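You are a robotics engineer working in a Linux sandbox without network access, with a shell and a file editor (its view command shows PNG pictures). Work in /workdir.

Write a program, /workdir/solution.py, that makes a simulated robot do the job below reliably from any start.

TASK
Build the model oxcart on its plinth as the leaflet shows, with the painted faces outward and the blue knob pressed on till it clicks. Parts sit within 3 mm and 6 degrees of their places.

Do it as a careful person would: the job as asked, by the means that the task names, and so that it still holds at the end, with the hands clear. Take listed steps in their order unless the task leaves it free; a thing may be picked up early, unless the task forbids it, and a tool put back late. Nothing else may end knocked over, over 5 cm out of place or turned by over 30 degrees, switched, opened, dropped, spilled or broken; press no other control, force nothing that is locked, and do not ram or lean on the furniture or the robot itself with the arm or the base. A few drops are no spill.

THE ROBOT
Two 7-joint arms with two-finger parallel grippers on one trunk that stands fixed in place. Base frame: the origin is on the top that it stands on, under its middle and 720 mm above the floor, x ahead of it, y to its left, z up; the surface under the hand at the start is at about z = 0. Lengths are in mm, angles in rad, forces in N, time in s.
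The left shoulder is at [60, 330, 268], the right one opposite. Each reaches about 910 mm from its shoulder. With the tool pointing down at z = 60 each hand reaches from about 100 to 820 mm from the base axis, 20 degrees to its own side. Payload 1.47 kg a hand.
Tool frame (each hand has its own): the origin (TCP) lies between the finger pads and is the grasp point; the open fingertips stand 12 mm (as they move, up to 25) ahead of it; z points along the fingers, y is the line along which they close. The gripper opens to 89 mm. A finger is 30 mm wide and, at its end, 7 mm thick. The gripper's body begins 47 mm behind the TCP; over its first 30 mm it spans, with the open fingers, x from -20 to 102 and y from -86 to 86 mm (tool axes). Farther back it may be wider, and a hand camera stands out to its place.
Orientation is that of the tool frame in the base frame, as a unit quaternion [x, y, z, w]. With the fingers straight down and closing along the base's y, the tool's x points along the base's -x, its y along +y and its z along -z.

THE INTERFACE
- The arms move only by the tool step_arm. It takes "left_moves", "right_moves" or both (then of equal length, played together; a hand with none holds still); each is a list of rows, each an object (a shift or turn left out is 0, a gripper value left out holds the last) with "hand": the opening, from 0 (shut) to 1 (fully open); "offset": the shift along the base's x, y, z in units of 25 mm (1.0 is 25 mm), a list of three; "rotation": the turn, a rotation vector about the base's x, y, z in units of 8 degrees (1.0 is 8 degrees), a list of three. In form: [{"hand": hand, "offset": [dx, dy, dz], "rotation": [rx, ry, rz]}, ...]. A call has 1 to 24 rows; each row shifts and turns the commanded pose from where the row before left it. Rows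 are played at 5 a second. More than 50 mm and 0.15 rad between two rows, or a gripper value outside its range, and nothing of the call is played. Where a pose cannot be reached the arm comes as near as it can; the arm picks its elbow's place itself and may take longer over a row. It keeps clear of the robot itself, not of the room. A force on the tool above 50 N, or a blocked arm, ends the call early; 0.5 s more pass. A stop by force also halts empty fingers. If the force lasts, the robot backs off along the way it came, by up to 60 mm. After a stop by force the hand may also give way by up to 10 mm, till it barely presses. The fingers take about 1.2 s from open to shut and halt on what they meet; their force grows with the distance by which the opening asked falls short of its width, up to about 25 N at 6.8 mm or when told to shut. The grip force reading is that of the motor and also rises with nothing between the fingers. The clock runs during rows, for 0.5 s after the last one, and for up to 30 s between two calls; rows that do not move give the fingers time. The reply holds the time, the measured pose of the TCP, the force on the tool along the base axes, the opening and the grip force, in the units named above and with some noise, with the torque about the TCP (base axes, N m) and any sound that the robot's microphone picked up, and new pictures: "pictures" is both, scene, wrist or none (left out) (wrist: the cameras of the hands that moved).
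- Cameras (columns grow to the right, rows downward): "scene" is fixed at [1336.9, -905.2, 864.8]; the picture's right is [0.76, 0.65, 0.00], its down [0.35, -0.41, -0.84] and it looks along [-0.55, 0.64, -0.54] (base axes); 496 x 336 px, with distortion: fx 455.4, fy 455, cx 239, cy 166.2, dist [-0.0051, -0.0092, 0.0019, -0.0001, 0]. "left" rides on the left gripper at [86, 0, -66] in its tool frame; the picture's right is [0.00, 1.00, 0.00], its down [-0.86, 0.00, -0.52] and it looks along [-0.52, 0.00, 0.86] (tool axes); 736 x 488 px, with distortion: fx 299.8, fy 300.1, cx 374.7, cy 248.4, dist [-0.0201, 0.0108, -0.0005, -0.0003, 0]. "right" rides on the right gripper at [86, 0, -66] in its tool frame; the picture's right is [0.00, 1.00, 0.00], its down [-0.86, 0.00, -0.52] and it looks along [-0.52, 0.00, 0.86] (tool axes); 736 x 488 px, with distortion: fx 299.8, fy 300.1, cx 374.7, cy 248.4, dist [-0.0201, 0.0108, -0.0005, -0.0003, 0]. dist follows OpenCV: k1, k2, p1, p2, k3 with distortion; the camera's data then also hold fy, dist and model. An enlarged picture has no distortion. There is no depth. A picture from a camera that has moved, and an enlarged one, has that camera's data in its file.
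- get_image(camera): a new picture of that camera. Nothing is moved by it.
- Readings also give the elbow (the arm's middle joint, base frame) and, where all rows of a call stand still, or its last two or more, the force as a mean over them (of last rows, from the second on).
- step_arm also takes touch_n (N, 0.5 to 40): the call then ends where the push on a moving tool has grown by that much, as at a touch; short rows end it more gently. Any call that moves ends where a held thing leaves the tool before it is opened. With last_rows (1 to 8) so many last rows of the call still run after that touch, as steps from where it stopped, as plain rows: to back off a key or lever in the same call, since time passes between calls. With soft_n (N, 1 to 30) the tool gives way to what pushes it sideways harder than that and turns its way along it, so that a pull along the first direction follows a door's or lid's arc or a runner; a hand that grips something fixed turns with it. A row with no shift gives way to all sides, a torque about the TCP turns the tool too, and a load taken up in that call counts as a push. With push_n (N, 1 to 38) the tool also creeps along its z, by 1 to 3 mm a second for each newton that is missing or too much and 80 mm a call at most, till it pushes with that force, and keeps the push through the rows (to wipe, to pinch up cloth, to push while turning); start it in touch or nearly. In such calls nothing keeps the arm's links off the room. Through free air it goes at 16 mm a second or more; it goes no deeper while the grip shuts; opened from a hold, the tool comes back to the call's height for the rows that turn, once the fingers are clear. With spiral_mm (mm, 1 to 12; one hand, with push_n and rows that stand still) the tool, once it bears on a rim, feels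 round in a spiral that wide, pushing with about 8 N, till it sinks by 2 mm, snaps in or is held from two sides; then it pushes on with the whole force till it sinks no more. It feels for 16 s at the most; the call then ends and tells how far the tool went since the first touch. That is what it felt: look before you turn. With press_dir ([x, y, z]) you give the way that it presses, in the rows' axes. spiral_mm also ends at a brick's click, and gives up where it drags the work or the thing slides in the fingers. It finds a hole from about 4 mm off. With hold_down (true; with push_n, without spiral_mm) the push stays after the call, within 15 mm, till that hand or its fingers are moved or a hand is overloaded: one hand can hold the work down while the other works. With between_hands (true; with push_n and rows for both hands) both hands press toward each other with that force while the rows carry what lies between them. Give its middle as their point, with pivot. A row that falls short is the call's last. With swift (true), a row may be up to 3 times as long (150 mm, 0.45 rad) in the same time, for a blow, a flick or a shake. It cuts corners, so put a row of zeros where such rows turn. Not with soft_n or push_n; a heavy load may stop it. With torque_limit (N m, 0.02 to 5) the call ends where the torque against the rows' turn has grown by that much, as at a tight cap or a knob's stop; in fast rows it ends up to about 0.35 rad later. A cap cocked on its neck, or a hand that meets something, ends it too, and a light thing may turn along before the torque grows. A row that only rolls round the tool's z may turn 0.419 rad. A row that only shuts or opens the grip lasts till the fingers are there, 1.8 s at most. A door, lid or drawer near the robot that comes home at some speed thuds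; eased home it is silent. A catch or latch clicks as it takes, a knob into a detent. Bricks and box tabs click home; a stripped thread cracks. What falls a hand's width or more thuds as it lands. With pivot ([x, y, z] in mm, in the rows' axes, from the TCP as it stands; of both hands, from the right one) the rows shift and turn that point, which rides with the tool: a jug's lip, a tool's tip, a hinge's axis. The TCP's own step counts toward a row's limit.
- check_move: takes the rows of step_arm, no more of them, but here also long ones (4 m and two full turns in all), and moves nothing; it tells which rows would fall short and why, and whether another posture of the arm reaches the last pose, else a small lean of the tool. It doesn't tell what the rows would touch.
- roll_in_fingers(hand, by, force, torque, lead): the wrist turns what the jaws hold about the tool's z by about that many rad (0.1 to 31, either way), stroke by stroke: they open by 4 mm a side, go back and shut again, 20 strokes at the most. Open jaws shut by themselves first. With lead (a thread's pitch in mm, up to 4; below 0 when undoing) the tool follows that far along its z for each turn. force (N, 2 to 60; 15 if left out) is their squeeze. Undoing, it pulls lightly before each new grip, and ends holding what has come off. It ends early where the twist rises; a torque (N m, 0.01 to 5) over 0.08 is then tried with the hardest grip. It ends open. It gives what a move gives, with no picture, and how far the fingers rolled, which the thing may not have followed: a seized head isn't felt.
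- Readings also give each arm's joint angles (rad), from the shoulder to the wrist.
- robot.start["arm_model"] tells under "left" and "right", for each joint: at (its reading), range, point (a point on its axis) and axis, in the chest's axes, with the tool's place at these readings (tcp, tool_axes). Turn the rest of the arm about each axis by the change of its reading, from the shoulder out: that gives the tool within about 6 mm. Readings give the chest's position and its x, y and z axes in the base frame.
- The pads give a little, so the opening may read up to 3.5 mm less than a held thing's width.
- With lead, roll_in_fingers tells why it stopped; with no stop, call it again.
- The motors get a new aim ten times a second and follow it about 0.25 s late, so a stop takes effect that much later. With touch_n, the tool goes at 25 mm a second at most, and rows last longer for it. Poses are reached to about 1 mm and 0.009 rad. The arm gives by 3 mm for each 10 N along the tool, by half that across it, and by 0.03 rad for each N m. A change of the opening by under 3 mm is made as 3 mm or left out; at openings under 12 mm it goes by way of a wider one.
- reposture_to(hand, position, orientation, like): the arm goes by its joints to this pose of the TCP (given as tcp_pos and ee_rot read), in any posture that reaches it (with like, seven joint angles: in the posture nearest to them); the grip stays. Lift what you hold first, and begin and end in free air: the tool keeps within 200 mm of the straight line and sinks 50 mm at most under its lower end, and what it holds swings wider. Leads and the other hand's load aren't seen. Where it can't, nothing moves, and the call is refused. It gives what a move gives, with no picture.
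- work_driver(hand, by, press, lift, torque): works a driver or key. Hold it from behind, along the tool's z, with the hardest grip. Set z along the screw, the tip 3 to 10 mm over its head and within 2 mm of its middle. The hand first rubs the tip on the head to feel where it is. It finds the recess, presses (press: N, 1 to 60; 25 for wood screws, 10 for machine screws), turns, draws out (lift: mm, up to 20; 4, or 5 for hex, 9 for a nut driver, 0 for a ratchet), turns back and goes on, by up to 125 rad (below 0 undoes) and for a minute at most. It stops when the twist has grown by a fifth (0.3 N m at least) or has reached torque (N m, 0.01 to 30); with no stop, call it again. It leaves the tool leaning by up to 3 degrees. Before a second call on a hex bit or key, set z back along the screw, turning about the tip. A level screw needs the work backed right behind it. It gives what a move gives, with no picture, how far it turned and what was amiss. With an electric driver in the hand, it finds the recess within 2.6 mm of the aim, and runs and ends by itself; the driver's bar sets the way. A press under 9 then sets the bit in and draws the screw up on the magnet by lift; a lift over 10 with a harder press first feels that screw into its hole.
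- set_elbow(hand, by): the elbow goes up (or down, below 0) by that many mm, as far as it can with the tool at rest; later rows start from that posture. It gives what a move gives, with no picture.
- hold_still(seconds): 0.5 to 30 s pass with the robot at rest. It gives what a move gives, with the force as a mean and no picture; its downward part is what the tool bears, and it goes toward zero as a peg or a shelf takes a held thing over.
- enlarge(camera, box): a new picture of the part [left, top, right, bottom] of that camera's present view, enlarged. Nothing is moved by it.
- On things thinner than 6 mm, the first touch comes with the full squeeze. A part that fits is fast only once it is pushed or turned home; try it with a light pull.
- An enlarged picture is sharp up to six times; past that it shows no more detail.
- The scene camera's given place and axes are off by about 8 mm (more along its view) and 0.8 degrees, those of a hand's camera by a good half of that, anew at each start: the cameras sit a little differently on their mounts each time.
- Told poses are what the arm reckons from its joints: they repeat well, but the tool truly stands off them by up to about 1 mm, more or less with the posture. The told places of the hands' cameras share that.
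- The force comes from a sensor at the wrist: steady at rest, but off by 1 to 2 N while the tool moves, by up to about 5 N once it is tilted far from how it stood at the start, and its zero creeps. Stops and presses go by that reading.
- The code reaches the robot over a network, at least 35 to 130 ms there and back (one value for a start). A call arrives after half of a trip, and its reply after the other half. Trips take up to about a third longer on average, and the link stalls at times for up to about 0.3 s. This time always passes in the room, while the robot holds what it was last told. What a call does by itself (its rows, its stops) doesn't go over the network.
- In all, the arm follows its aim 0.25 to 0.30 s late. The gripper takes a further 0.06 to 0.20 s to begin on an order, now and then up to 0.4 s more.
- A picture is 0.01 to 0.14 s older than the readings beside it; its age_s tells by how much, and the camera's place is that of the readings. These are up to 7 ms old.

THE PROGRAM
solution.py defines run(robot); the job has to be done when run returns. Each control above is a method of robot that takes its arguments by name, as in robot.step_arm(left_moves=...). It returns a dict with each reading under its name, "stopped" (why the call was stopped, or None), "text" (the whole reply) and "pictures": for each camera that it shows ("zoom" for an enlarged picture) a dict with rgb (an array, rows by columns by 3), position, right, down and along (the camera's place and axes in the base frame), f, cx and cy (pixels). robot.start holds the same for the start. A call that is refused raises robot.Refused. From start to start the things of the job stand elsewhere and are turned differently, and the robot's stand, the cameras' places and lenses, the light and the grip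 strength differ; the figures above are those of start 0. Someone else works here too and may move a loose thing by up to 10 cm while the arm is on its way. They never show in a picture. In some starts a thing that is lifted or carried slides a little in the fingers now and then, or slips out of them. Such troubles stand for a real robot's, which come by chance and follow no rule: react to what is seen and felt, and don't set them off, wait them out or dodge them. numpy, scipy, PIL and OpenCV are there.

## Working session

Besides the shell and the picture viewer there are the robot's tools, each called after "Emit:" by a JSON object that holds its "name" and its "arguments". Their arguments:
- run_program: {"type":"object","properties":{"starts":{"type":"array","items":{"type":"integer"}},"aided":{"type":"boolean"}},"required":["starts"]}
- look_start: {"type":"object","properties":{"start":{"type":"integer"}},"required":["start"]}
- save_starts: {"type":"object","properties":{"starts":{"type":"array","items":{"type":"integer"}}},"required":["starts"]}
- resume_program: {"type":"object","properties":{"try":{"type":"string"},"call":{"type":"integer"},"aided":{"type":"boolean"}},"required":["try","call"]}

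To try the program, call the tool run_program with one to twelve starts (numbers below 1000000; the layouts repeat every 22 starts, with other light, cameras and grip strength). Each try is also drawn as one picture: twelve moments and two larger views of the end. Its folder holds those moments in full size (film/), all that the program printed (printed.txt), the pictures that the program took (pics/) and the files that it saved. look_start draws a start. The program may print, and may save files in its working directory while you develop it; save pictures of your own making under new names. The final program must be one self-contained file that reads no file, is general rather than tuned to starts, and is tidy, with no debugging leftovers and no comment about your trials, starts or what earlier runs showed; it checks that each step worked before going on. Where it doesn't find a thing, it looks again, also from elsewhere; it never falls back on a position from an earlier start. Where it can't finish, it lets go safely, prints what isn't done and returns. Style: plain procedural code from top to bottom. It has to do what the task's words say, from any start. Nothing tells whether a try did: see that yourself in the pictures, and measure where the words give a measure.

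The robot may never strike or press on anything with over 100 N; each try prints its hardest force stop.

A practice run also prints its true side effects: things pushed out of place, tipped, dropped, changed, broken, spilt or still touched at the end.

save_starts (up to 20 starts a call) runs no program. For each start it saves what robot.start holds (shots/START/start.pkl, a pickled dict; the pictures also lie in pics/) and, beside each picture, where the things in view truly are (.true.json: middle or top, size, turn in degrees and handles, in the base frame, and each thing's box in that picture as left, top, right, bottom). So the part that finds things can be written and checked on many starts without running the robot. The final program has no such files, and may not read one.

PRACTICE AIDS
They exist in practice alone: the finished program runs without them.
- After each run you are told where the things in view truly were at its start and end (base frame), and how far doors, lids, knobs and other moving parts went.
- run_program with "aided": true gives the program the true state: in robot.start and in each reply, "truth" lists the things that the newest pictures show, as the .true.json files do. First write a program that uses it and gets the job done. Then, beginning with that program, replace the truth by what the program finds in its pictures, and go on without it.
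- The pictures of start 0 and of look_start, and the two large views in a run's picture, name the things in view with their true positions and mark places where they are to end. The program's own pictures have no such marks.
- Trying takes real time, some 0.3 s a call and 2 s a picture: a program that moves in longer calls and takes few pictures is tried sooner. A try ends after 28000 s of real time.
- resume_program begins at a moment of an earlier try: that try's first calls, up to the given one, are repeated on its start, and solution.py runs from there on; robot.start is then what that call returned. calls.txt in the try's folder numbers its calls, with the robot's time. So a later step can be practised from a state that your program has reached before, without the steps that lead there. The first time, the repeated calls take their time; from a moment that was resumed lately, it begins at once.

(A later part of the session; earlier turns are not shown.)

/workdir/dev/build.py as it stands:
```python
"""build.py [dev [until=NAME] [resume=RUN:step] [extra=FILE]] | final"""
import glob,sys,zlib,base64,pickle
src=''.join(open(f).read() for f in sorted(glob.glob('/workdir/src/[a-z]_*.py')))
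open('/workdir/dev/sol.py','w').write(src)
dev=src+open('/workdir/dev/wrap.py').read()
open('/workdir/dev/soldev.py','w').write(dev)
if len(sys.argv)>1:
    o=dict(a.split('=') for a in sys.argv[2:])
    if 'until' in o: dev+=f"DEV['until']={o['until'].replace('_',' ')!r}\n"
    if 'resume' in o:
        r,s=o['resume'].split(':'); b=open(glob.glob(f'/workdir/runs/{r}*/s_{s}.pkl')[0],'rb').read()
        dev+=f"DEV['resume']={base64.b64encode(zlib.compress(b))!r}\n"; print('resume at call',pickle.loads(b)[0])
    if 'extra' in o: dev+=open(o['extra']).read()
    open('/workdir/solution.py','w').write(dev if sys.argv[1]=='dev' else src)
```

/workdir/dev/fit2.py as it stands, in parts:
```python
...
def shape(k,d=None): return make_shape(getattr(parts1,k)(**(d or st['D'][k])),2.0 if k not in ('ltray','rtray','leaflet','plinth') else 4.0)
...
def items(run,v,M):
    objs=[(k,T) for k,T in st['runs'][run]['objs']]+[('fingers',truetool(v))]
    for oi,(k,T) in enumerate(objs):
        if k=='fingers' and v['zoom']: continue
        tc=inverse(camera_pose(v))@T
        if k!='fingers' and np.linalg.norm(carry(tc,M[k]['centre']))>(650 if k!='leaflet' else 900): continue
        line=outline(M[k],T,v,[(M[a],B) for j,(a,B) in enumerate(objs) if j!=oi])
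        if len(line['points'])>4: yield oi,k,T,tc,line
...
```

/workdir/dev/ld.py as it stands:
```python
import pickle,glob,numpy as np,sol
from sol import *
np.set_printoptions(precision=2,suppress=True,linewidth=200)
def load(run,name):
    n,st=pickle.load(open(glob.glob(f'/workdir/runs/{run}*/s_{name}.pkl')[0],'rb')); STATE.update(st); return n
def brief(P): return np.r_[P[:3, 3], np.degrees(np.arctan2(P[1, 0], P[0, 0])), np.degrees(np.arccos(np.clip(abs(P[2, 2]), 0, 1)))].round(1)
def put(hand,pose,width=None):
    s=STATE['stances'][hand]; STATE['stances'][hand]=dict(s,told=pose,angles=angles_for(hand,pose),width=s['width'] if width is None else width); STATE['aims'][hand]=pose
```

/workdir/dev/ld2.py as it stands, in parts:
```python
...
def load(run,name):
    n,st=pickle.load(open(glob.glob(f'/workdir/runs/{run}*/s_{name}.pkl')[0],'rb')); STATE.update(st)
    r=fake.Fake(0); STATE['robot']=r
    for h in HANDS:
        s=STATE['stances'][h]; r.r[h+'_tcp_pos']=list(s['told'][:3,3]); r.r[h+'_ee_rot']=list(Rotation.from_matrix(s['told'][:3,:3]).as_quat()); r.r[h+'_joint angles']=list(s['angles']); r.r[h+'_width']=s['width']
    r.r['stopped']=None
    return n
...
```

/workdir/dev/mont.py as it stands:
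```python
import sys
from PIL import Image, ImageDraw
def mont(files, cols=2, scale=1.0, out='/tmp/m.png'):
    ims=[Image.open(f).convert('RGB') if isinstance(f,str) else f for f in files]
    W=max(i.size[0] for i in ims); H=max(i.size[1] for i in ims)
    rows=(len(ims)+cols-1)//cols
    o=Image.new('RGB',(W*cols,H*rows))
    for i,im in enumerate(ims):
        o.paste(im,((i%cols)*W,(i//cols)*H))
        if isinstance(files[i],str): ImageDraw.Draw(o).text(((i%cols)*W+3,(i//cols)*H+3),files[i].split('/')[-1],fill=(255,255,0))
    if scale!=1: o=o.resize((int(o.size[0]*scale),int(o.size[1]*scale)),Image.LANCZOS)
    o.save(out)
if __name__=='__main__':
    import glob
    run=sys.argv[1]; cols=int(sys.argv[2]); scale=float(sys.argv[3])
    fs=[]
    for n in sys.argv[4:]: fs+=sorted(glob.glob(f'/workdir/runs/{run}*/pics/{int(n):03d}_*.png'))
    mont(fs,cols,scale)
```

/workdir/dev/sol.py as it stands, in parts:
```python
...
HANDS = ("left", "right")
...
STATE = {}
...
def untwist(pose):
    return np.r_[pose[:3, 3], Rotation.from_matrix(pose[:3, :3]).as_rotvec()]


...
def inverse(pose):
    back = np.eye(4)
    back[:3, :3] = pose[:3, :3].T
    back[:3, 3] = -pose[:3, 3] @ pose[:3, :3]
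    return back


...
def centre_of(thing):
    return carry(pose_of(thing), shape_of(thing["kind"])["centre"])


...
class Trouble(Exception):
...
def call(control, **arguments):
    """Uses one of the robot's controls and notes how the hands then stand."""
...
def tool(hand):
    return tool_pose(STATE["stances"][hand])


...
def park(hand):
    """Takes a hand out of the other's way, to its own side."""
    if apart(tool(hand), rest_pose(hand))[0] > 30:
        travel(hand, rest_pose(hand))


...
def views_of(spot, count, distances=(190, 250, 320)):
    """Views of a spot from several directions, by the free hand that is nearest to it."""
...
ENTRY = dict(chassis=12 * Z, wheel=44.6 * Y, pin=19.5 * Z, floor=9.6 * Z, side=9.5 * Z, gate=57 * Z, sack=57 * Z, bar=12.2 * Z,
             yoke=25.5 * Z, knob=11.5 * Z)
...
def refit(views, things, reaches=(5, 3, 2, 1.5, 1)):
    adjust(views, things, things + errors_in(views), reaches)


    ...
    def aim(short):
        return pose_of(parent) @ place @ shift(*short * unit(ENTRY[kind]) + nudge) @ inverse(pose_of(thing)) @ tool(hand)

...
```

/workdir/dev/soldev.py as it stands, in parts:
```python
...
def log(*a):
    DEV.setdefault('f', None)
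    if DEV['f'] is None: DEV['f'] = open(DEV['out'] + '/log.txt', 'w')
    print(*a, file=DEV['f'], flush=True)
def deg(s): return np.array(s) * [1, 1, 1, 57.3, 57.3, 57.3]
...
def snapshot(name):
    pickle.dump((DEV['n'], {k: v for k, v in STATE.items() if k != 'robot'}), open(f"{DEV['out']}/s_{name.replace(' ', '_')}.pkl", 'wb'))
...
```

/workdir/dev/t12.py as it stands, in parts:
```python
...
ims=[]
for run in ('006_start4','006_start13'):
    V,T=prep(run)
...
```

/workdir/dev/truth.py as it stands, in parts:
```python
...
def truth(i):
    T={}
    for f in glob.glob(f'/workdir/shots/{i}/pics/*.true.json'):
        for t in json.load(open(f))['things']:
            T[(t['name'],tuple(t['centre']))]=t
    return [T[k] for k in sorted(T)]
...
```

View /workdir/runs/020_start1/film.png

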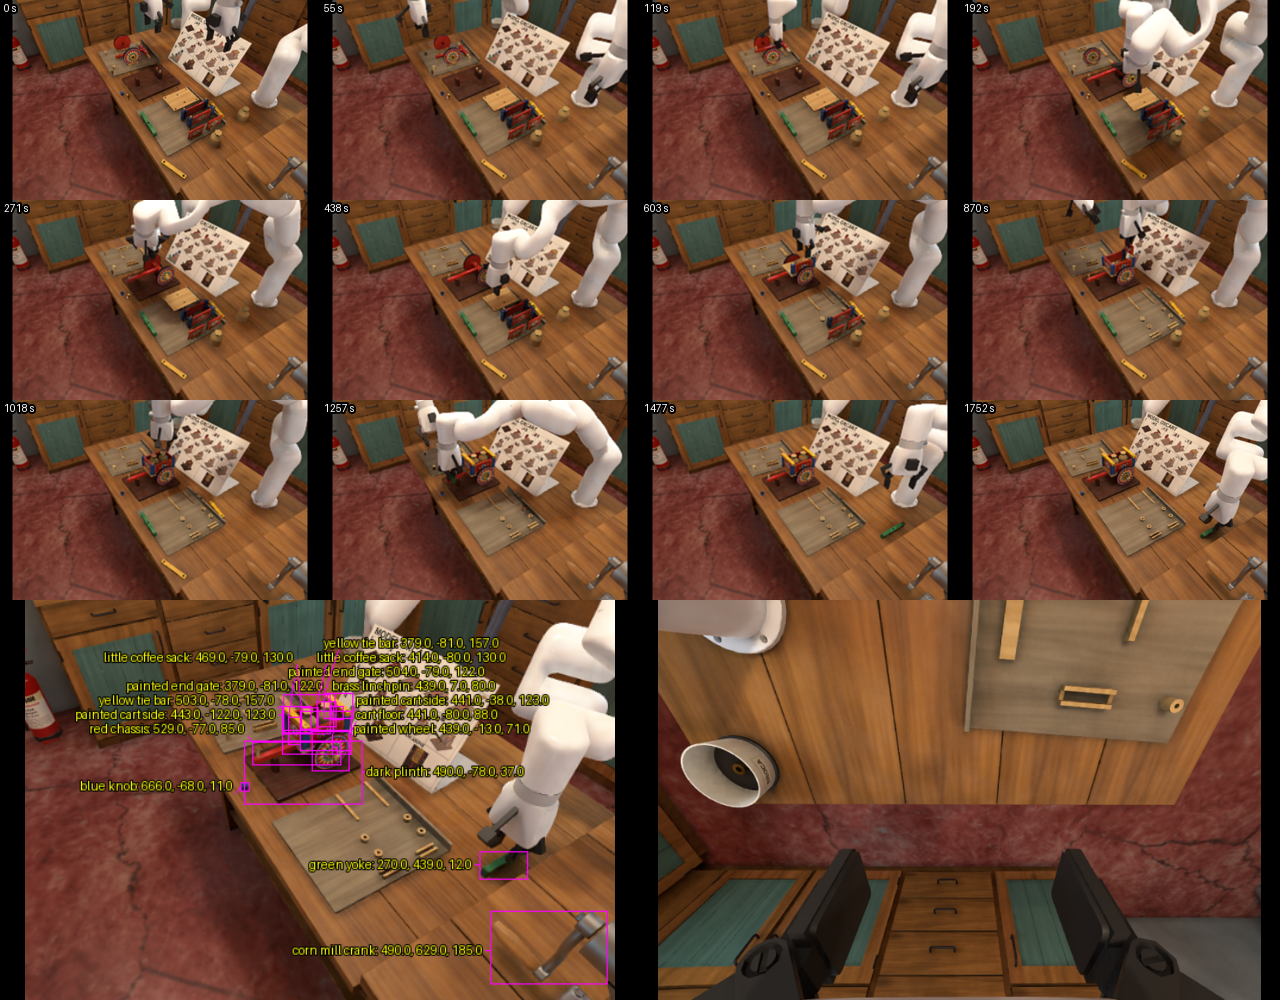

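```bash
cd /workdir; ls shots | tr '\n' ' '; cat > /tmp/a.py <<'E'
import json,glob,collections
seen=collections.defaultdict(list)
for s in sorted(glob.glob('/workdir/shots/*'),key=lambda p:int(p.split('/')[-1])):
    d={}
    for f in glob.glob(s+'/pics/*.true.json'):
        j=json.load(open(f))
        for t in (j if isinstance(j,list) else j.get('things',j)):
            d[t['name']]=t
    for n,t in d.items(): seen[n].append((int(s.split('/')[-1]),t))
for n,l in seen.items():
    if any(k in n for k in ('yoke','knob','sack','bar','pin','gate','side','floor','wheel','chassis','plinth')): continue
    print(n,len(l))
    for s,t in l[:7]: print('   ',s,{k:v for k,v in t.items() if k not in('name','box')})
E
python /tmp/a.py | cut -c1-220 | head -60
```

```text
0 1 10 11 12 13 14 15 16 17 18 19 2 3 4 5 6 7 8 9 
```

```bash
cd /workdir; find shots/1 | head; cat dev/truth.py | head -30
```

```text
shots/1
shots/1/start.pkl
shots/1/pics
shots/1/pics/000_scene.png
shots/1/pics/000_left.json
shots/1/pics/000_left.png
shots/1/pics/000_scene.json
shots/1/pics/000_scene.true.json
shots/1/pics/000_right.true.json
shots/1/pics/000_right.png
import json,glob,pickle,numpy as np
def truth(i):
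    T={}
    for f in glob.glob(f'/workdir/shots/{i}/pics/*.true.json'):
        for t in json.load(open(f))['things']:
            T[(t['name'],tuple(t['centre']))]=t
    return [T[k] for k in sorted(T)]
if __name__=='__main__':
  for i in range(20):
    s=pickle.load(open(f'/workdir/shots/{i}/start.pkl','rb'))
    print('==',i,s['left_tcp_pos'],s['right_tcp_pos'],s['chest position'],[round(s['pictures'][c]['f']) for c in ('scene','left','right')], s['pictures']['scene']['position'])
    line=''
    for t in truth(i):
        c=t['centre']
        line+=f"{t['name'].split()[-1]}({c[0]:.0f},{c[1]:.0f},{c[2]:.0f},y{t['yaw']:.0f}"+(f",T{t['tilt']}" if t['tilt'] not in (0,) and 'wheel' not in t['name'] else '')+") "
    print(line)
```

```bash
cd /workdir; cat > /tmp/a.py <<'E'
from truth import *
import collections
seen=collections.defaultdict(list)
for i in range(20):
    for t in truth(i): seen[t['name']].append((i,t))
for n,l in seen.items():
    if any(k in n for k in ('yoke','knob','sack','bar','pin','gate','side','floor','wheel','chassis','plinth')): print(n,len(l),l[0][1].get('size')); continue
    print(n,len(l))
    for s,t in l[:20]: print('   ',s,t['centre'],t.get('size'),t.get('yaw'))
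E
dev/py /tmp/a.py | cut -c1-160 | head -80
```

```text
brass linchpin 40 [13.0, 13.0, 41.0]
cart floor 20 [104.0, 150.0, 10.0]
dark plinth 20 [200.0, 260.0, 73.0]
green yoke 20 [134.0, 16.0, 24.0]
little coffee sack 40 [48.0, 48.0, 74.0]
painted cart side 40 [16.0, 144.0, 80.0]
painted end gate 40 [78.0, 6.0, 57.0]
painted wheel 40 [111.0, 111.0, 24.0]
red chassis 20 [198.0, 199.0, 47.0]
yellow tie bar 40 [108.0, 16.0, 12.0]
```

```bash
cd /workdir/dev; cat > /tmp/a.py <<'E'
from mont import mont
from PIL import Image
import pickle
mont([Image.fromarray(pickle.load(open(f'/workdir/shots/{i}/start.pkl','rb'))['pictures']['scene']['rgb']) for i in (0,1,2,3,4,5,6,7,8,9,10,11)],3,0.9)
E
./py /tmp/a.py
```

```text
(no output)
```

View /tmp/m.png

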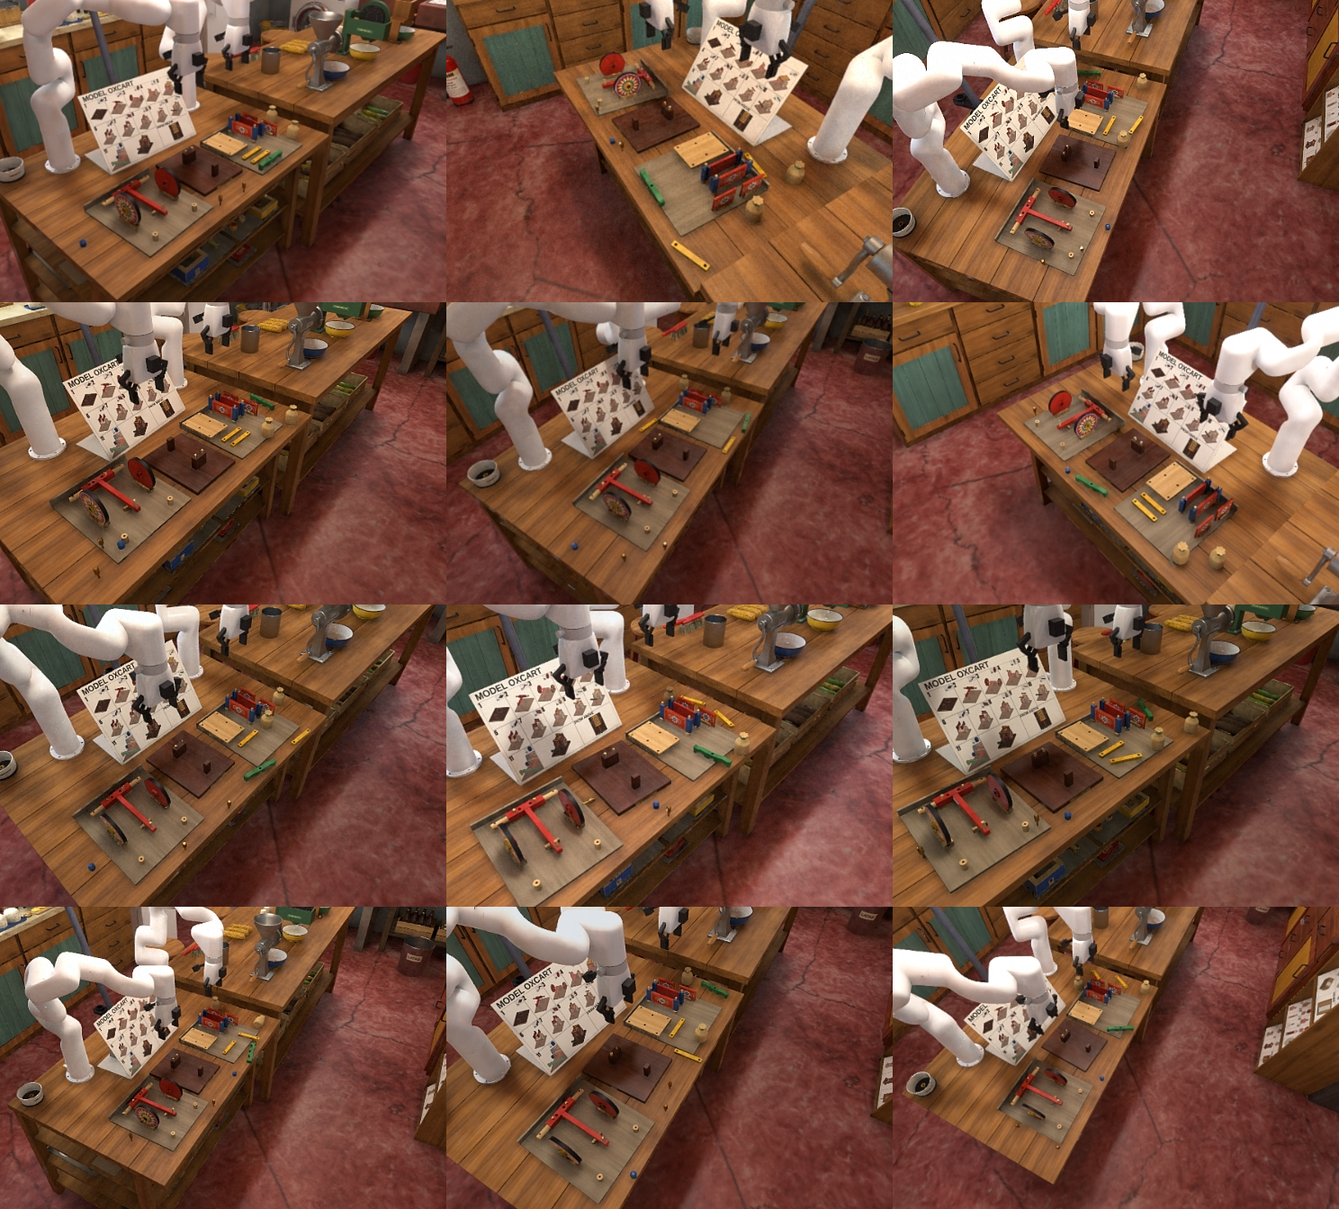

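```bash
cd /workdir; ls runs/006_start1 | head; cat > /tmp/a.py <<'E'
import pickle,glob
for f in sorted(glob.glob('/workdir/runs/006_start*/log.pkl')):
    L=pickle.load(open(f,'rb')); d={}
    def walk(o):
        if isinstance(o,dict):
            if 'name' in o and 'centre' in o: d[o['name']]=o
            else:
                for v in o.values(): walk(v)
        elif isinstance(o,(list,tuple)):
            for v in o: walk(v)
    walk(L)
    for n,t in d.items():
        if not any(k in n for k in ('yoke','knob','sack','bar','pin','gate','side','floor','wheel','chassis','plinth')): print(f[-16:-8],n,{k:v for k,v in t.items() if k not in('name','box')})
E
dev/py /tmp/a.py | cut -c1-260 | head -24
```

```text
calls.txt
film
film.png
log.pkl
pics
printed.txt
solution.py
```

```bash
cd /workdir; grep -rl "mill" runs/*/ --include=*.json --include=*.txt | head; ls runs/020_start1/pics | head -5; ls runs/020_start1/pics | wc -l; python - <<'E'
import pickle
L=pickle.load(open('/workdir/runs/006_start1/log.pkl','rb'))
print(type(L),len(L)); x=L[3]; print(type(x), x.keys() if isinstance(x,dict) else [type(a) for a in x])
E
```

```text
000_left.json
000_left.png
000_right.json
000_right.png
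000_scene.json
382
<class 'list'> 13
<class 'dict'> dict_keys(['pics', 'left', 'right', 'widths', 'truth'])
```

```bash
cd /workdir; ls runs/020_start1/pics | grep -E "left.png" | head -9 | tr '\n' ' '; cat > /tmp/a.py <<'E'
from ld import *
import json
from PIL import Image
from mont import mont
fs=sorted(glob.glob('/workdir/runs/020_start1/pics/*_left.png'))[1:9]
ims=[]
for f in fs:
    j=json.load(open(f[:-3]+'json')); im=np.array(Image.open(f).convert('RGB'))
    R=np.array([j['right'],j['down'],j['along']]); p=np.array(j['position'])
    for col,P in (((0,255,0),[(x,550,0) for x in range(100,741,20)]),((0,255,255),[(x,600,80) for x in range(100,741,20)]),((255,0,255),[(490,629,z) for z in (185,)])):
        for q in P:
            c=R@(np.array(q)-p)
            if c[2]>10: cv2.circle(im,(int(j['cx']+j['f']*c[0]/c[2]),int(j['cy']+j['f']*c[1]/c[2])),2 if len(P)>1 else 6,col,-1)
    ims.append(Image.fromarray(im)); print(f[-12:],p)
mont(ims,3,0.6)
E
dev/py /tmp/a.py
```

```text
000_left.png 005_left.png 008_left.png 012_left.png 015_left.png 019_left.png 022_left.png 026_left.png 029_left.png 005_left.png [167.4 400.5 303. ]
008_left.png [389.3 390.8 302.7]
012_left.png [539.6 527.2 347.5]
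015_left.png [610.3 130.9 348.6]
019_left.png [746.7 239.6 347.5]
022_left.png [515.5 254.3 364.9]
026_left.png [ 380.  -132.7  303.4]
029_left.png [309.6 169.9 302.9]
```

View /tmp/m.png

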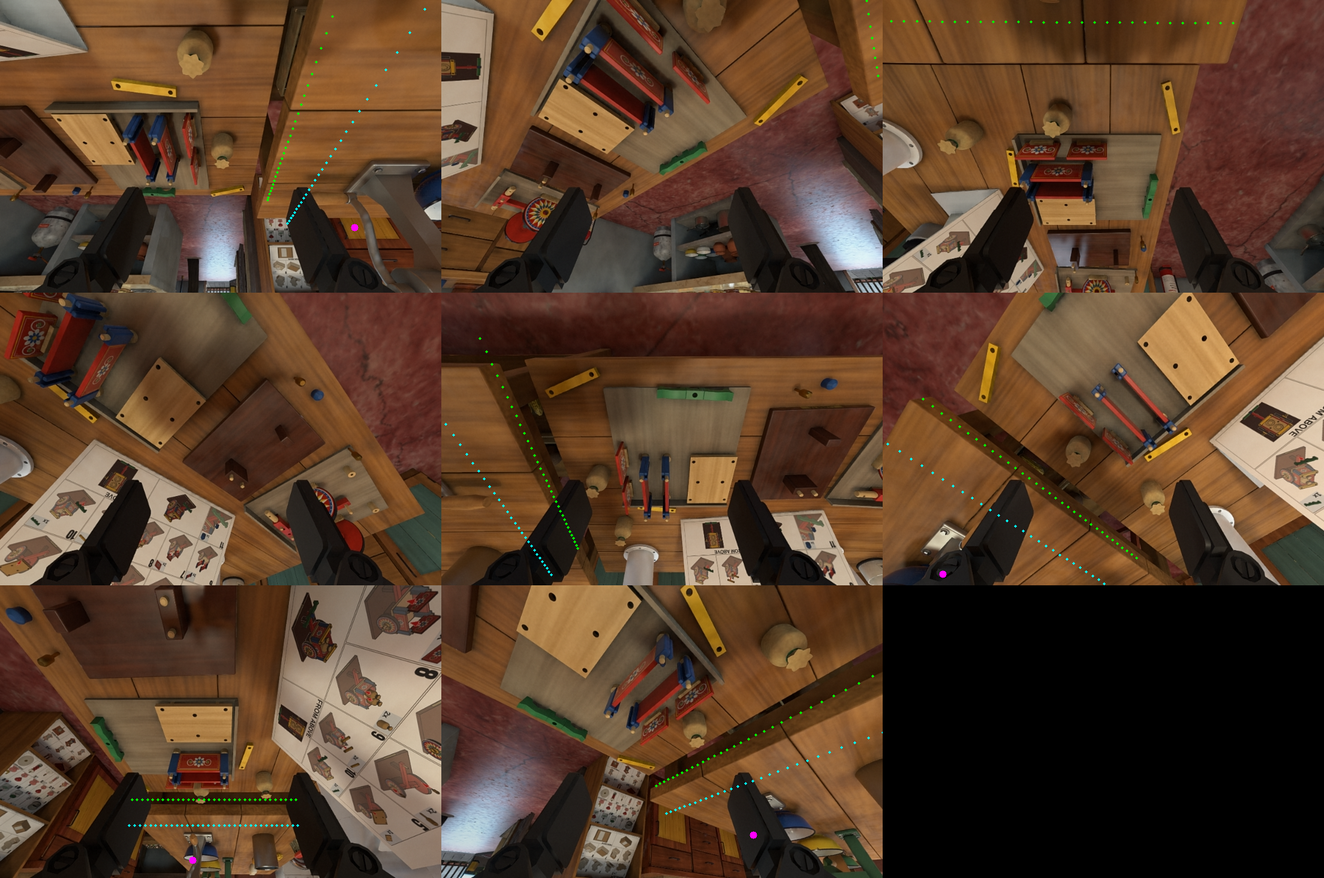

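```bash
cd /workdir; ls runs/*/s_chassis.pkl; cat dev/fake.py | head -60; cat dev/ortho.py | head -30
```

```text
runs/010_start0/s_chassis.pkl
runs/013_start0/s_chassis.pkl
runs/020_start1/s_chassis.pkl
runs/020_start3/s_chassis.pkl
runs/020_start4/s_chassis.pkl
"""kinematic stand-in robot for dry runs of the motion code"""
import os; os.system('python /workdir/dev/build.py')
import soldev as S, pickle, numpy as np
from scipy.spatial.transform import Rotation as R
class Fake:
    class Refused(Exception): pass
    def __init__(s,i):
        s.start=pickle.load(open(f'/workdir/shots/{i}/start.pkl','rb')); s.r={k:v for k,v in s.start.items()}; s.r['text']=''
    def pose(s,h):
        T=S.shift(*s.r[h+'_tcp_pos']); T[:3,:3]=R.from_quat(s.r[h+'_ee_rot']).as_matrix(); return T
    def put(s,h,T,q):
        s.r[h+'_tcp_pos']=list(T[:3,3]); s.r[h+'_ee_rot']=list(R.from_matrix(T[:3,:3]).as_quat())
        a=S.angles_for(h,T,np.array(q)); 
        if a is None: print('NO IK',h,T[:3,3])
        else: s.r[h+'_joint angles']=list(a)
    def step_arm(s,**k):
        for h in S.HANDS:
            for row in k.get(h+'_moves',[]):
                T=s.pose(h); T[:3,3]+=25*np.array(row.get('offset',[0,0,0])); T[:3,:3]=R.from_rotvec(np.radians(8)*np.array(row.get('rotation',[0,0,0]))).as_matrix()@T[:3,:3]
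                s.put(h,T,s.r[h+'_joint angles'])
                if 'hand' in row: s.r[h+'_width']=max(row['hand']*88.8,S.DEV.get('w',0) if row['hand']==0 else 0)
        return dict(s.r)
    def reposture_to(s,hand,position,orientation,like):
        T=S.shift(*position); T[:3,:3]=R.from_quat(orientation).as_matrix(); s.put(hand,T,like); return dict(s.r)
    def hold_still(s,seconds): return dict(s.r)
    def get_image(s,camera): return dict(s.r)
import numpy as np, cv2, pickle
from PIL import Image
from mont import mont
V={v['i']:v for v in pickle.load(open('/tmp/V4.pkl','rb'))}
def proj(v,P):
    c=(P-v['pc'])@v['Rc']; x=c[...,0]/c[...,2]; y=c[...,1]/c[...,2]
    k1,k2,p1,p2,k3=v['dist']; r=x*x+y*y; f=1+k1*r+k2*r*r
    xd=x*f+2*p1*x*y+p2*(r+2*x*x); yd=y*f+p1*(r+2*y*y)+2*p2*x*y
    return np.stack([v['K'][0,0]*xd+v['K'][0,2],v['K'][1,1]*yd+v['K'][1,2]],-1)
def ortho(i,o,ex,ey,xr,yr,s=6,step=10):
    v=V[i]; o,ex,ey=map(lambda a:np.array(a,float),(o,ex,ey))
    X,Y=np.meshgrid(np.arange(xr[0],xr[1],1/s),np.arange(yr[1],yr[0],-1/s))
    uv=proj(v,o+X[...,None]*ex+Y[...,None]*ey).astype(np.float32)
    im=cv2.remap(v['rgb'],uv[...,0],uv[...,1],cv2.INTER_CUBIC)
    g=im.copy()
    for x in range(int(np.ceil(xr[0]/step))*step,int(xr[1]),step):
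        cv2.line(g,(int(round((x-xr[0])*s)),0),(int(round((x-xr[0])*s)),9999),(0,255,255),1)
    for y in range(int(np.ceil(yr[0]/step))*step,int(yr[1]),step):
        cv2.line(g,(0,int(round((yr[1]-y)*s))),(9999,int(round((yr[1]-y)*s))),(0,255,255),1)
    im=cv2.addWeighted(im,0.75,g,0.25,0)
    for x in range(int(np.ceil(xr[0]/step))*step,int(xr[1]),step): cv2.putText(im,str(x),(int((x-xr[0])*s)-8,10),0,0.35,(255,255,255))
    for y in range(int(np.ceil(yr[0]/step))*step,int(yr[1]),step): cv2.putText(im,str(y),(0,int((yr[1]-y)*s)+4),0,0.35,(255,255,255))
    cv2.putText(im,f'#{i}',(30,28),0,0.5,(255,255,0))
    return Image.fromarray(im)
def tri(obs):
    A=np.zeros((3,3)); b=np.zeros(3); D=[]
    for i,uv in obs:
        v=V[i]; n=cv2.undistortPoints(np.array(uv,float).reshape(1,1,2),v['K'],v['dist']).ravel()
        d=v['Rc']@np.r_[n,1]; d/=np.linalg.norm(d); M=np.eye(3)-np.outer(d,d); A+=M; b+=M@v['pc']; D.append((M,v['pc']))
    P=np.linalg.solve(A,b); return P.round(1),np.round([np.linalg.norm(M@(P-p)) for M,p in D],1)
```

```bash
cd /workdir; cat > /tmp/a.py <<'E'
import glob,json,numpy as np,cv2,sys,warnings
warnings.simplefilter('ignore')
from PIL import Image
from mont import mont
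def mosaic(run,z):
    fs=sorted(glob.glob(f'/workdir/runs/{run}/pics/*_left.png')+glob.glob(f'/workdir/runs/{run}/pics/*_right.png'))[:18]
    Xg,Yg=np.meshgrid(np.arange(850,0,-2.5),np.arange(800,-800,-2.5),indexing='ij'); P=np.stack([Xg,Yg,Xg*0+z],-1); st=[]
    for f in fs:
        j=json.load(open(f[:-3]+'json')); im=np.array(Image.open(f).convert('RGB')).astype(np.float32)
        c=(P-j['position'])@np.array([j['right'],j['down'],j['along']]).T
        u=(j['cx']+j['f']*c[...,0]/c[...,2]).astype(np.float32); v=(j['cy']+j['f']*c[...,1]/c[...,2]).astype(np.float32)
        o=cv2.remap(im,u,v,1); o[(c[...,2]<20)|(u<0)|(v<0)|(u>im.shape[1])|(v>im.shape[0])|(o.max(-1)<45)]=np.nan; st.append(o)
    im=np.nan_to_num(np.nanmedian(st,0)).astype(np.uint8)
    for y in range(-800,800,100): cv2.line(im,(int((800-y)/2.5),0),(int((800-y)/2.5),999),(0,255,255) if abs(y)==500 else (0,110,110),1)
    for x in range(0,850,100): cv2.line(im,(0,int((850-x)/2.5)),(999,int((850-x)/2.5)),(0,255,255) if x==700 else (0,110,110),1)
    cv2.putText(im,run,(3,15),0,0.5,(255,255,0)); return Image.fromarray(im)
mont([mosaic(r,0) for r in ['020_start1','020_start3','020_start4','013_start0','006_start2','006_start7','006_start9','006_start13']],2,1.0)
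E
dev/py /tmp/a.py
```

```text
(no output)
```

View /tmp/m.png

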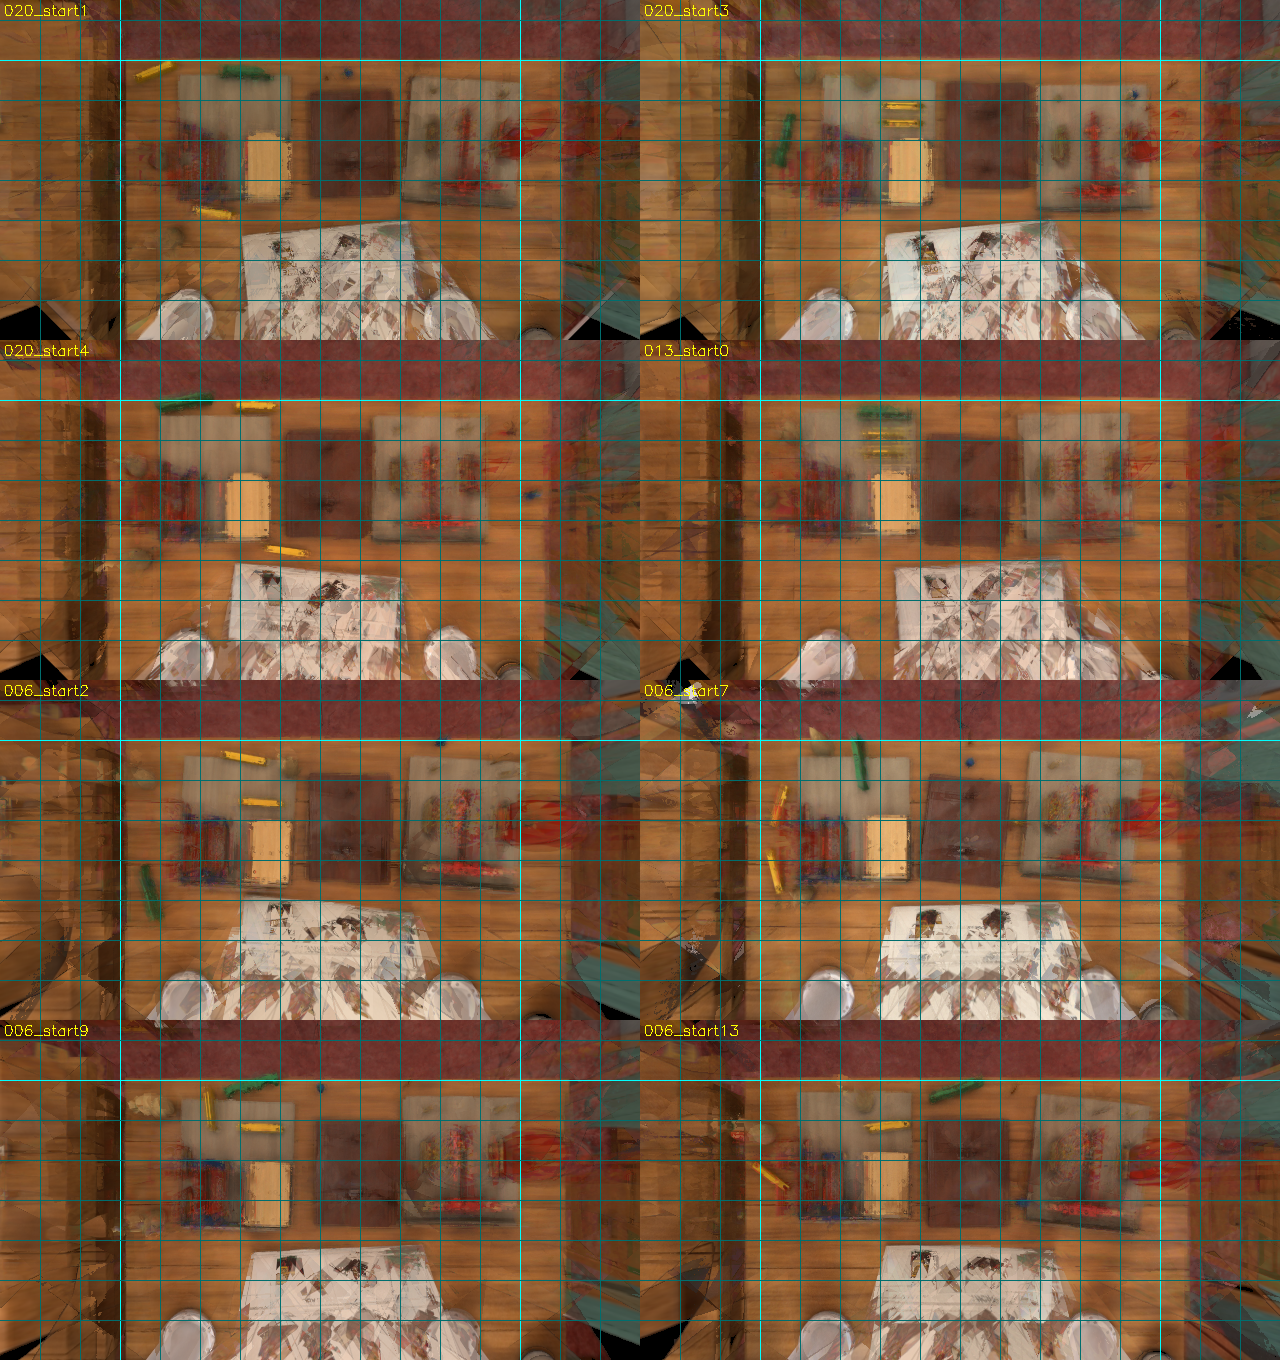

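```bash
cd /workdir; cat > /tmp/a.py <<'E'
import glob,json,numpy as np,cv2
from PIL import Image
from mont import mont
ims=[]
for n in ('005','019','029','026'):
    f=f'/workdir/runs/020_start1/pics/{n}_left.png'
    j=json.load(open(f[:-3]+'json')); im=np.array(Image.open(f).convert('RGB')); im=np.clip(im*1.3,0,255).astype(np.uint8)
    R=np.array([j['right'],j['down'],j['along']]); p=np.array(j['position'])
    for col,P in (((0,255,0),[(x,505,80) for x in range(100,781,20)]),((0,255,255),[(x,555,z) for x in range(380,601,20) for z in (80,180,280)]),((255,0,255),[(490,629,185)])):
        for q in P:
            c=R@(np.array(q)-p)
            if c[2]>10: cv2.circle(im,(int(j['cx']+j['f']*c[0]/c[2]),int(j['cy']+j['f']*c[1]/c[2])),2 if len(P)>1 else 5,col,-1)
    ims.append(Image.fromarray(im))
mont(ims,2,0.9)
E
dev/py /tmp/a.py
```

```text
(no output)
```

View /tmp/m.png

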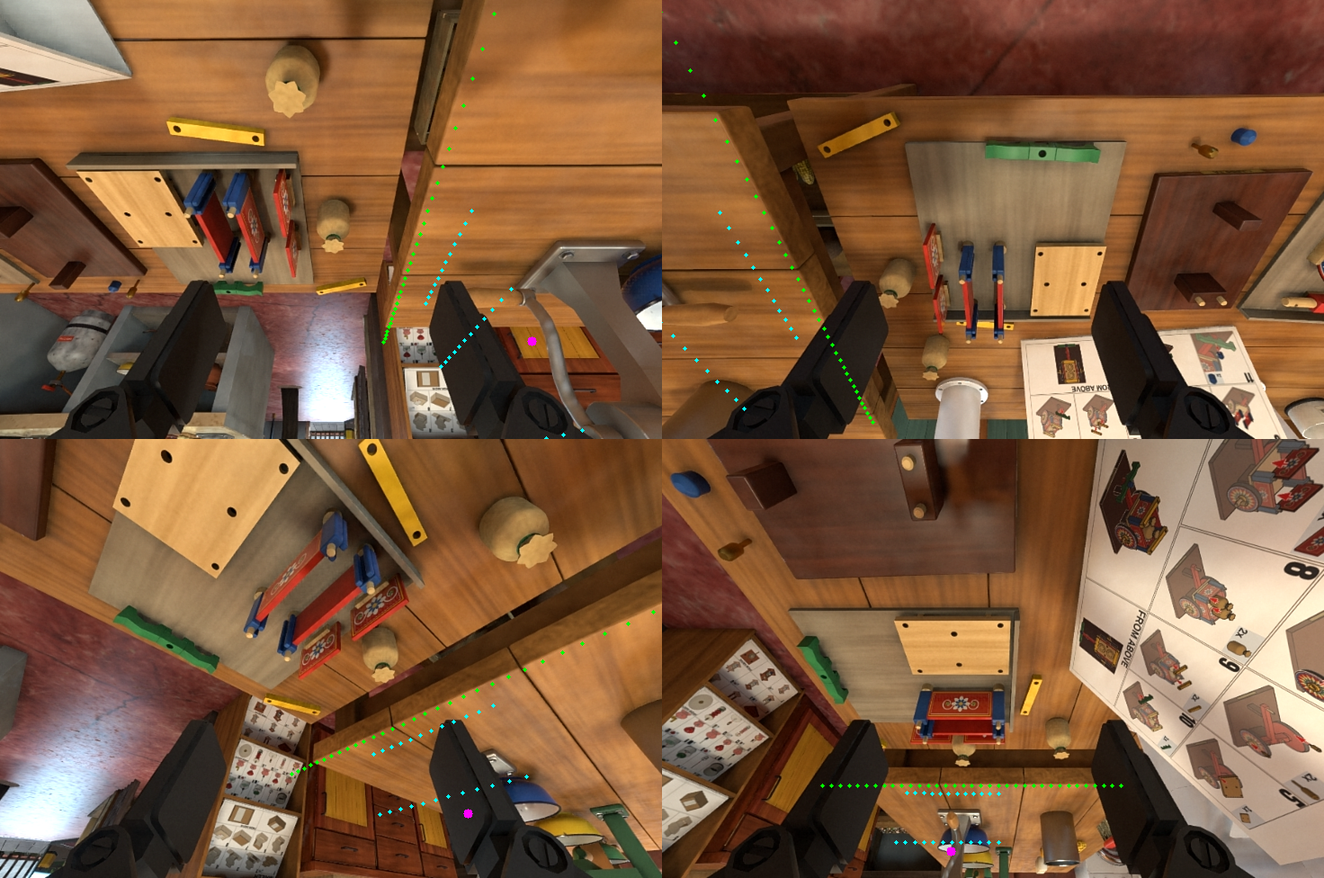

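```bash
cd /workdir; for f in runs/*/log.txt; do echo $f takes $(grep -c '^ take' $f) slips $(grep -c 'left the tool' $f); done; grep -B3 -A1 'left the tool' runs/*/log.txt | grep -v TROUBLE | cut -c6-220 | head -40
```

```text
runs/010_start0/log.txt takes 2 slips 0
runs/011_start0/log.txt takes 0 slips 0
runs/012_start0/log.txt takes 0 slips 0
runs/013_start0/log.txt takes 5 slips 0
runs/014_start0/log.txt takes 0 slips 0
runs/015_start0/log.txt takes 0 slips 0
runs/016_start0/log.txt takes 0 slips 0
runs/017_start0/log.txt takes 0 slips 0
runs/018_start0/log.txt takes 2 slips 0
runs/019_start0/log.txt takes 2 slips 0
runs/020_start1/log.txt takes 27 slips 0
runs/020_start3/log.txt takes 5 slips 0
runs/020_start4/log.txt takes 6 slips 4
020_start4/log.txt-   175 hold r[ 620.9 -480.    48.8   94.    12.7] w12.7 F[-0.6  0.   0.8] 
020_start4/log.txt-   176 step7 touch_n=12 r[ 620.5 -479.3   88.8   94.    12.7] w12.7 F[-0.6 -0.1  0.3] 
020_start4/log.txt-   177 step4 r[ 619.8 -479.1  198.5   94.    12.8] w12.7 F[-0.5 -0.1  0. ] 
020_start4/log.txt:   178 repo r[ 578.2 -100.6  194.3  -18.6   13.9] w0.0 F[-2.3  1.9 -0.2] stopped (right hand): the held thing left the tool; the commanded pose is now the measured one heard: thud
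020_start4/log.txt-   179 hold r[ 578.9 -104.6  194.8  -18.9   14.1] w0.0 F[-0.5 -0.3  0.4] 

020_start4/log.txt-   807 hold r[ 707.1 -383.6   47.5  -69.2   15.6] w12.7 F[-0.3 -0.6 -0.1] 
020_start4/log.txt-   808 step7 touch_n=12 r[ 707.  -383.6   87.7  -69.2   15.6] w12.7 F[-0.4 -0.4 -0.4] 
020_start4/log.txt-   809 step4 r[ 707.3 -383.7  197.8  -69.2   15.6] w12.5 F[-0.1 -0.3 -0.3] 
020_start4/log.txt:   810 repo r[569.  -25.  196.   35.4  15.2] w0.0 F[-5.2  7.6  1. ] stopped (right hand): the held thing left the tool; the commanded pose is now the measured one heard: thud
020_start4/log.txt-   811 hold r[578.1 -39.6 194.8  33.5  15.3] w0.0 F[-0.  -0.6  0. ]  heard: thud, thud, thud, thud
```

```bash
cd /workdir; cat > /tmp/x.py <<'E'

_ph = push_home
def push_home(hand, kind, aim, way):
    left = _ph(hand, kind, aim, way)
    if left > np.linalg.norm(ENTRY[kind]) - 2.5:
        r = call("step_arm", **{hand + "_moves": [dict(offset=[0, 0, 0])]}, push_n=8, spiral_mm=3, press_dir=[float(v) for v in way])
        log('SPIRAL', r['stopped'], r['text'][-500:].replace('\n', ' | '))
        STATE["aims"][hand] = STATE["stances"][hand]["told"]
        call("hold_still", seconds=0.5)
        log("  after spiral", deg(untwist(inverse(aim(0)) @ tool(hand))).round(1))
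        left = (aim(0) - tool(hand))[:3, 3] @ way
    return left
_pk = press_knob
def press_knob():
    snapshot('press')
    _pk()
    snapshot('pressed')
    for hand in HANDS: park(hand)
    views = views_of(centre_of(STATE["built"]["knob"]), 3)
    refit(views, list(STATE["built"].values()))
    for n, t in STATE["built"].items(): log(n, deg(t['step']).round(1))
    raise SystemExit
E
python dev/build.py dev resume=020_start1:yoke extra=/tmp/x.py
```

```text
resume at call 691
```

Emit:
{"name": "resume_program", "arguments": {"try": "020_start1", "call": 691}}

```text
start 1: the program ran to its end; ended at 1728 s after 334 calls; force stops 0; side effects: none; picture: runs/021_start1/film.png
truly, at the start (base frame, mm): dark plinth middle [490.0, -78.0, 37.0], turned 92.0 degrees; red chassis middle [477.0, -354.0, 40.0], turned 86.0 degrees; painted wheel middle [493.0, -441.0, 63.0], turned 176.0 degrees; brass linchpin middle [652.0, -228.0, 29.0], turned -172.0 degrees; painted wheel middle [505.0, -270.0, 63.0], turned -4.0 degrees; brass linchpin middle [654.0, -14.0, 21.0], turned -42.0 degrees; cart floor middle [437.0, 130.0, 21.0], turned 90.0 degrees; painted cart side middle [440.0, 238.0, 50.0], turned -90.0 degrees; painted cart side middle [440.0, 282.0, 50.0], turned 90.0 degrees; painted end gate middle [405.0, 333.0, 37.0], turned 180.0 degrees; painted end gate middle [505.0, 333.0, 37.0], turned 180.0 degrees; little coffee sack middle [257.0, 363.0, 37.0], turned 76.0 degrees; little coffee sack middle [451.0, 398.0, 37.0], turned -169.0 degrees; yellow tie bar middle [321.0, 264.0, 6.0], turned 82.0 degrees; yellow tie bar middle [670.0, 411.0, 6.0], turned -69.0 degrees; green yoke middle [652.0, 184.0, 20.0], turned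 -93.0 degrees
truly, at the end (base frame, mm): dark plinth middle [492.0, -77.0, 37.0], turned 92.0 degrees; red chassis middle [530.0, -74.0, 85.0], turned 93.0 degrees; painted wheel middle [438.0, -12.0, 71.0], turned 3.0 degrees; brass linchpin middle [438.0, 8.0, 80.0], turned -132.0 degrees; painted wheel middle [445.0, -144.0, 71.0], turned -179.0 degrees; cart floor middle [442.0, -79.0, 88.0], turned 92.0 degrees; painted cart side middle [440.0, -37.0, 123.0], turned 92.0 degrees; painted cart side middle [443.0, -121.0, 123.0], turned -88.0 degrees; painted end gate middle [380.0, -80.0, 122.0], turned -88.0 degrees; painted end gate middle [503.0, -77.0, 122.0], turned 92.0 degrees; little coffee sack middle [414.0, -79.0, 130.0], turned 115.0 degrees; little coffee sack middle [470.0, -77.0, 130.0], turned -44.0 degrees; yellow tie bar middle [503.0, -77.0, 157.0], turned -88.0 degrees; yellow tie bar middle [380.0, -81.0, 157.0], turned -88.0 degrees; green yoke middle [618.0, -70.0, 87.0], turned 92.0 degrees; blue knob middle [617.0, -69.0, 108.0], turned 20.0 degrees
built 16 calls 1025 cpu 38 737:knob is not where it was 756:knob is not where it was 775:knob is not where it was 794:knob is not where it was 813:knob is not where it was
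```

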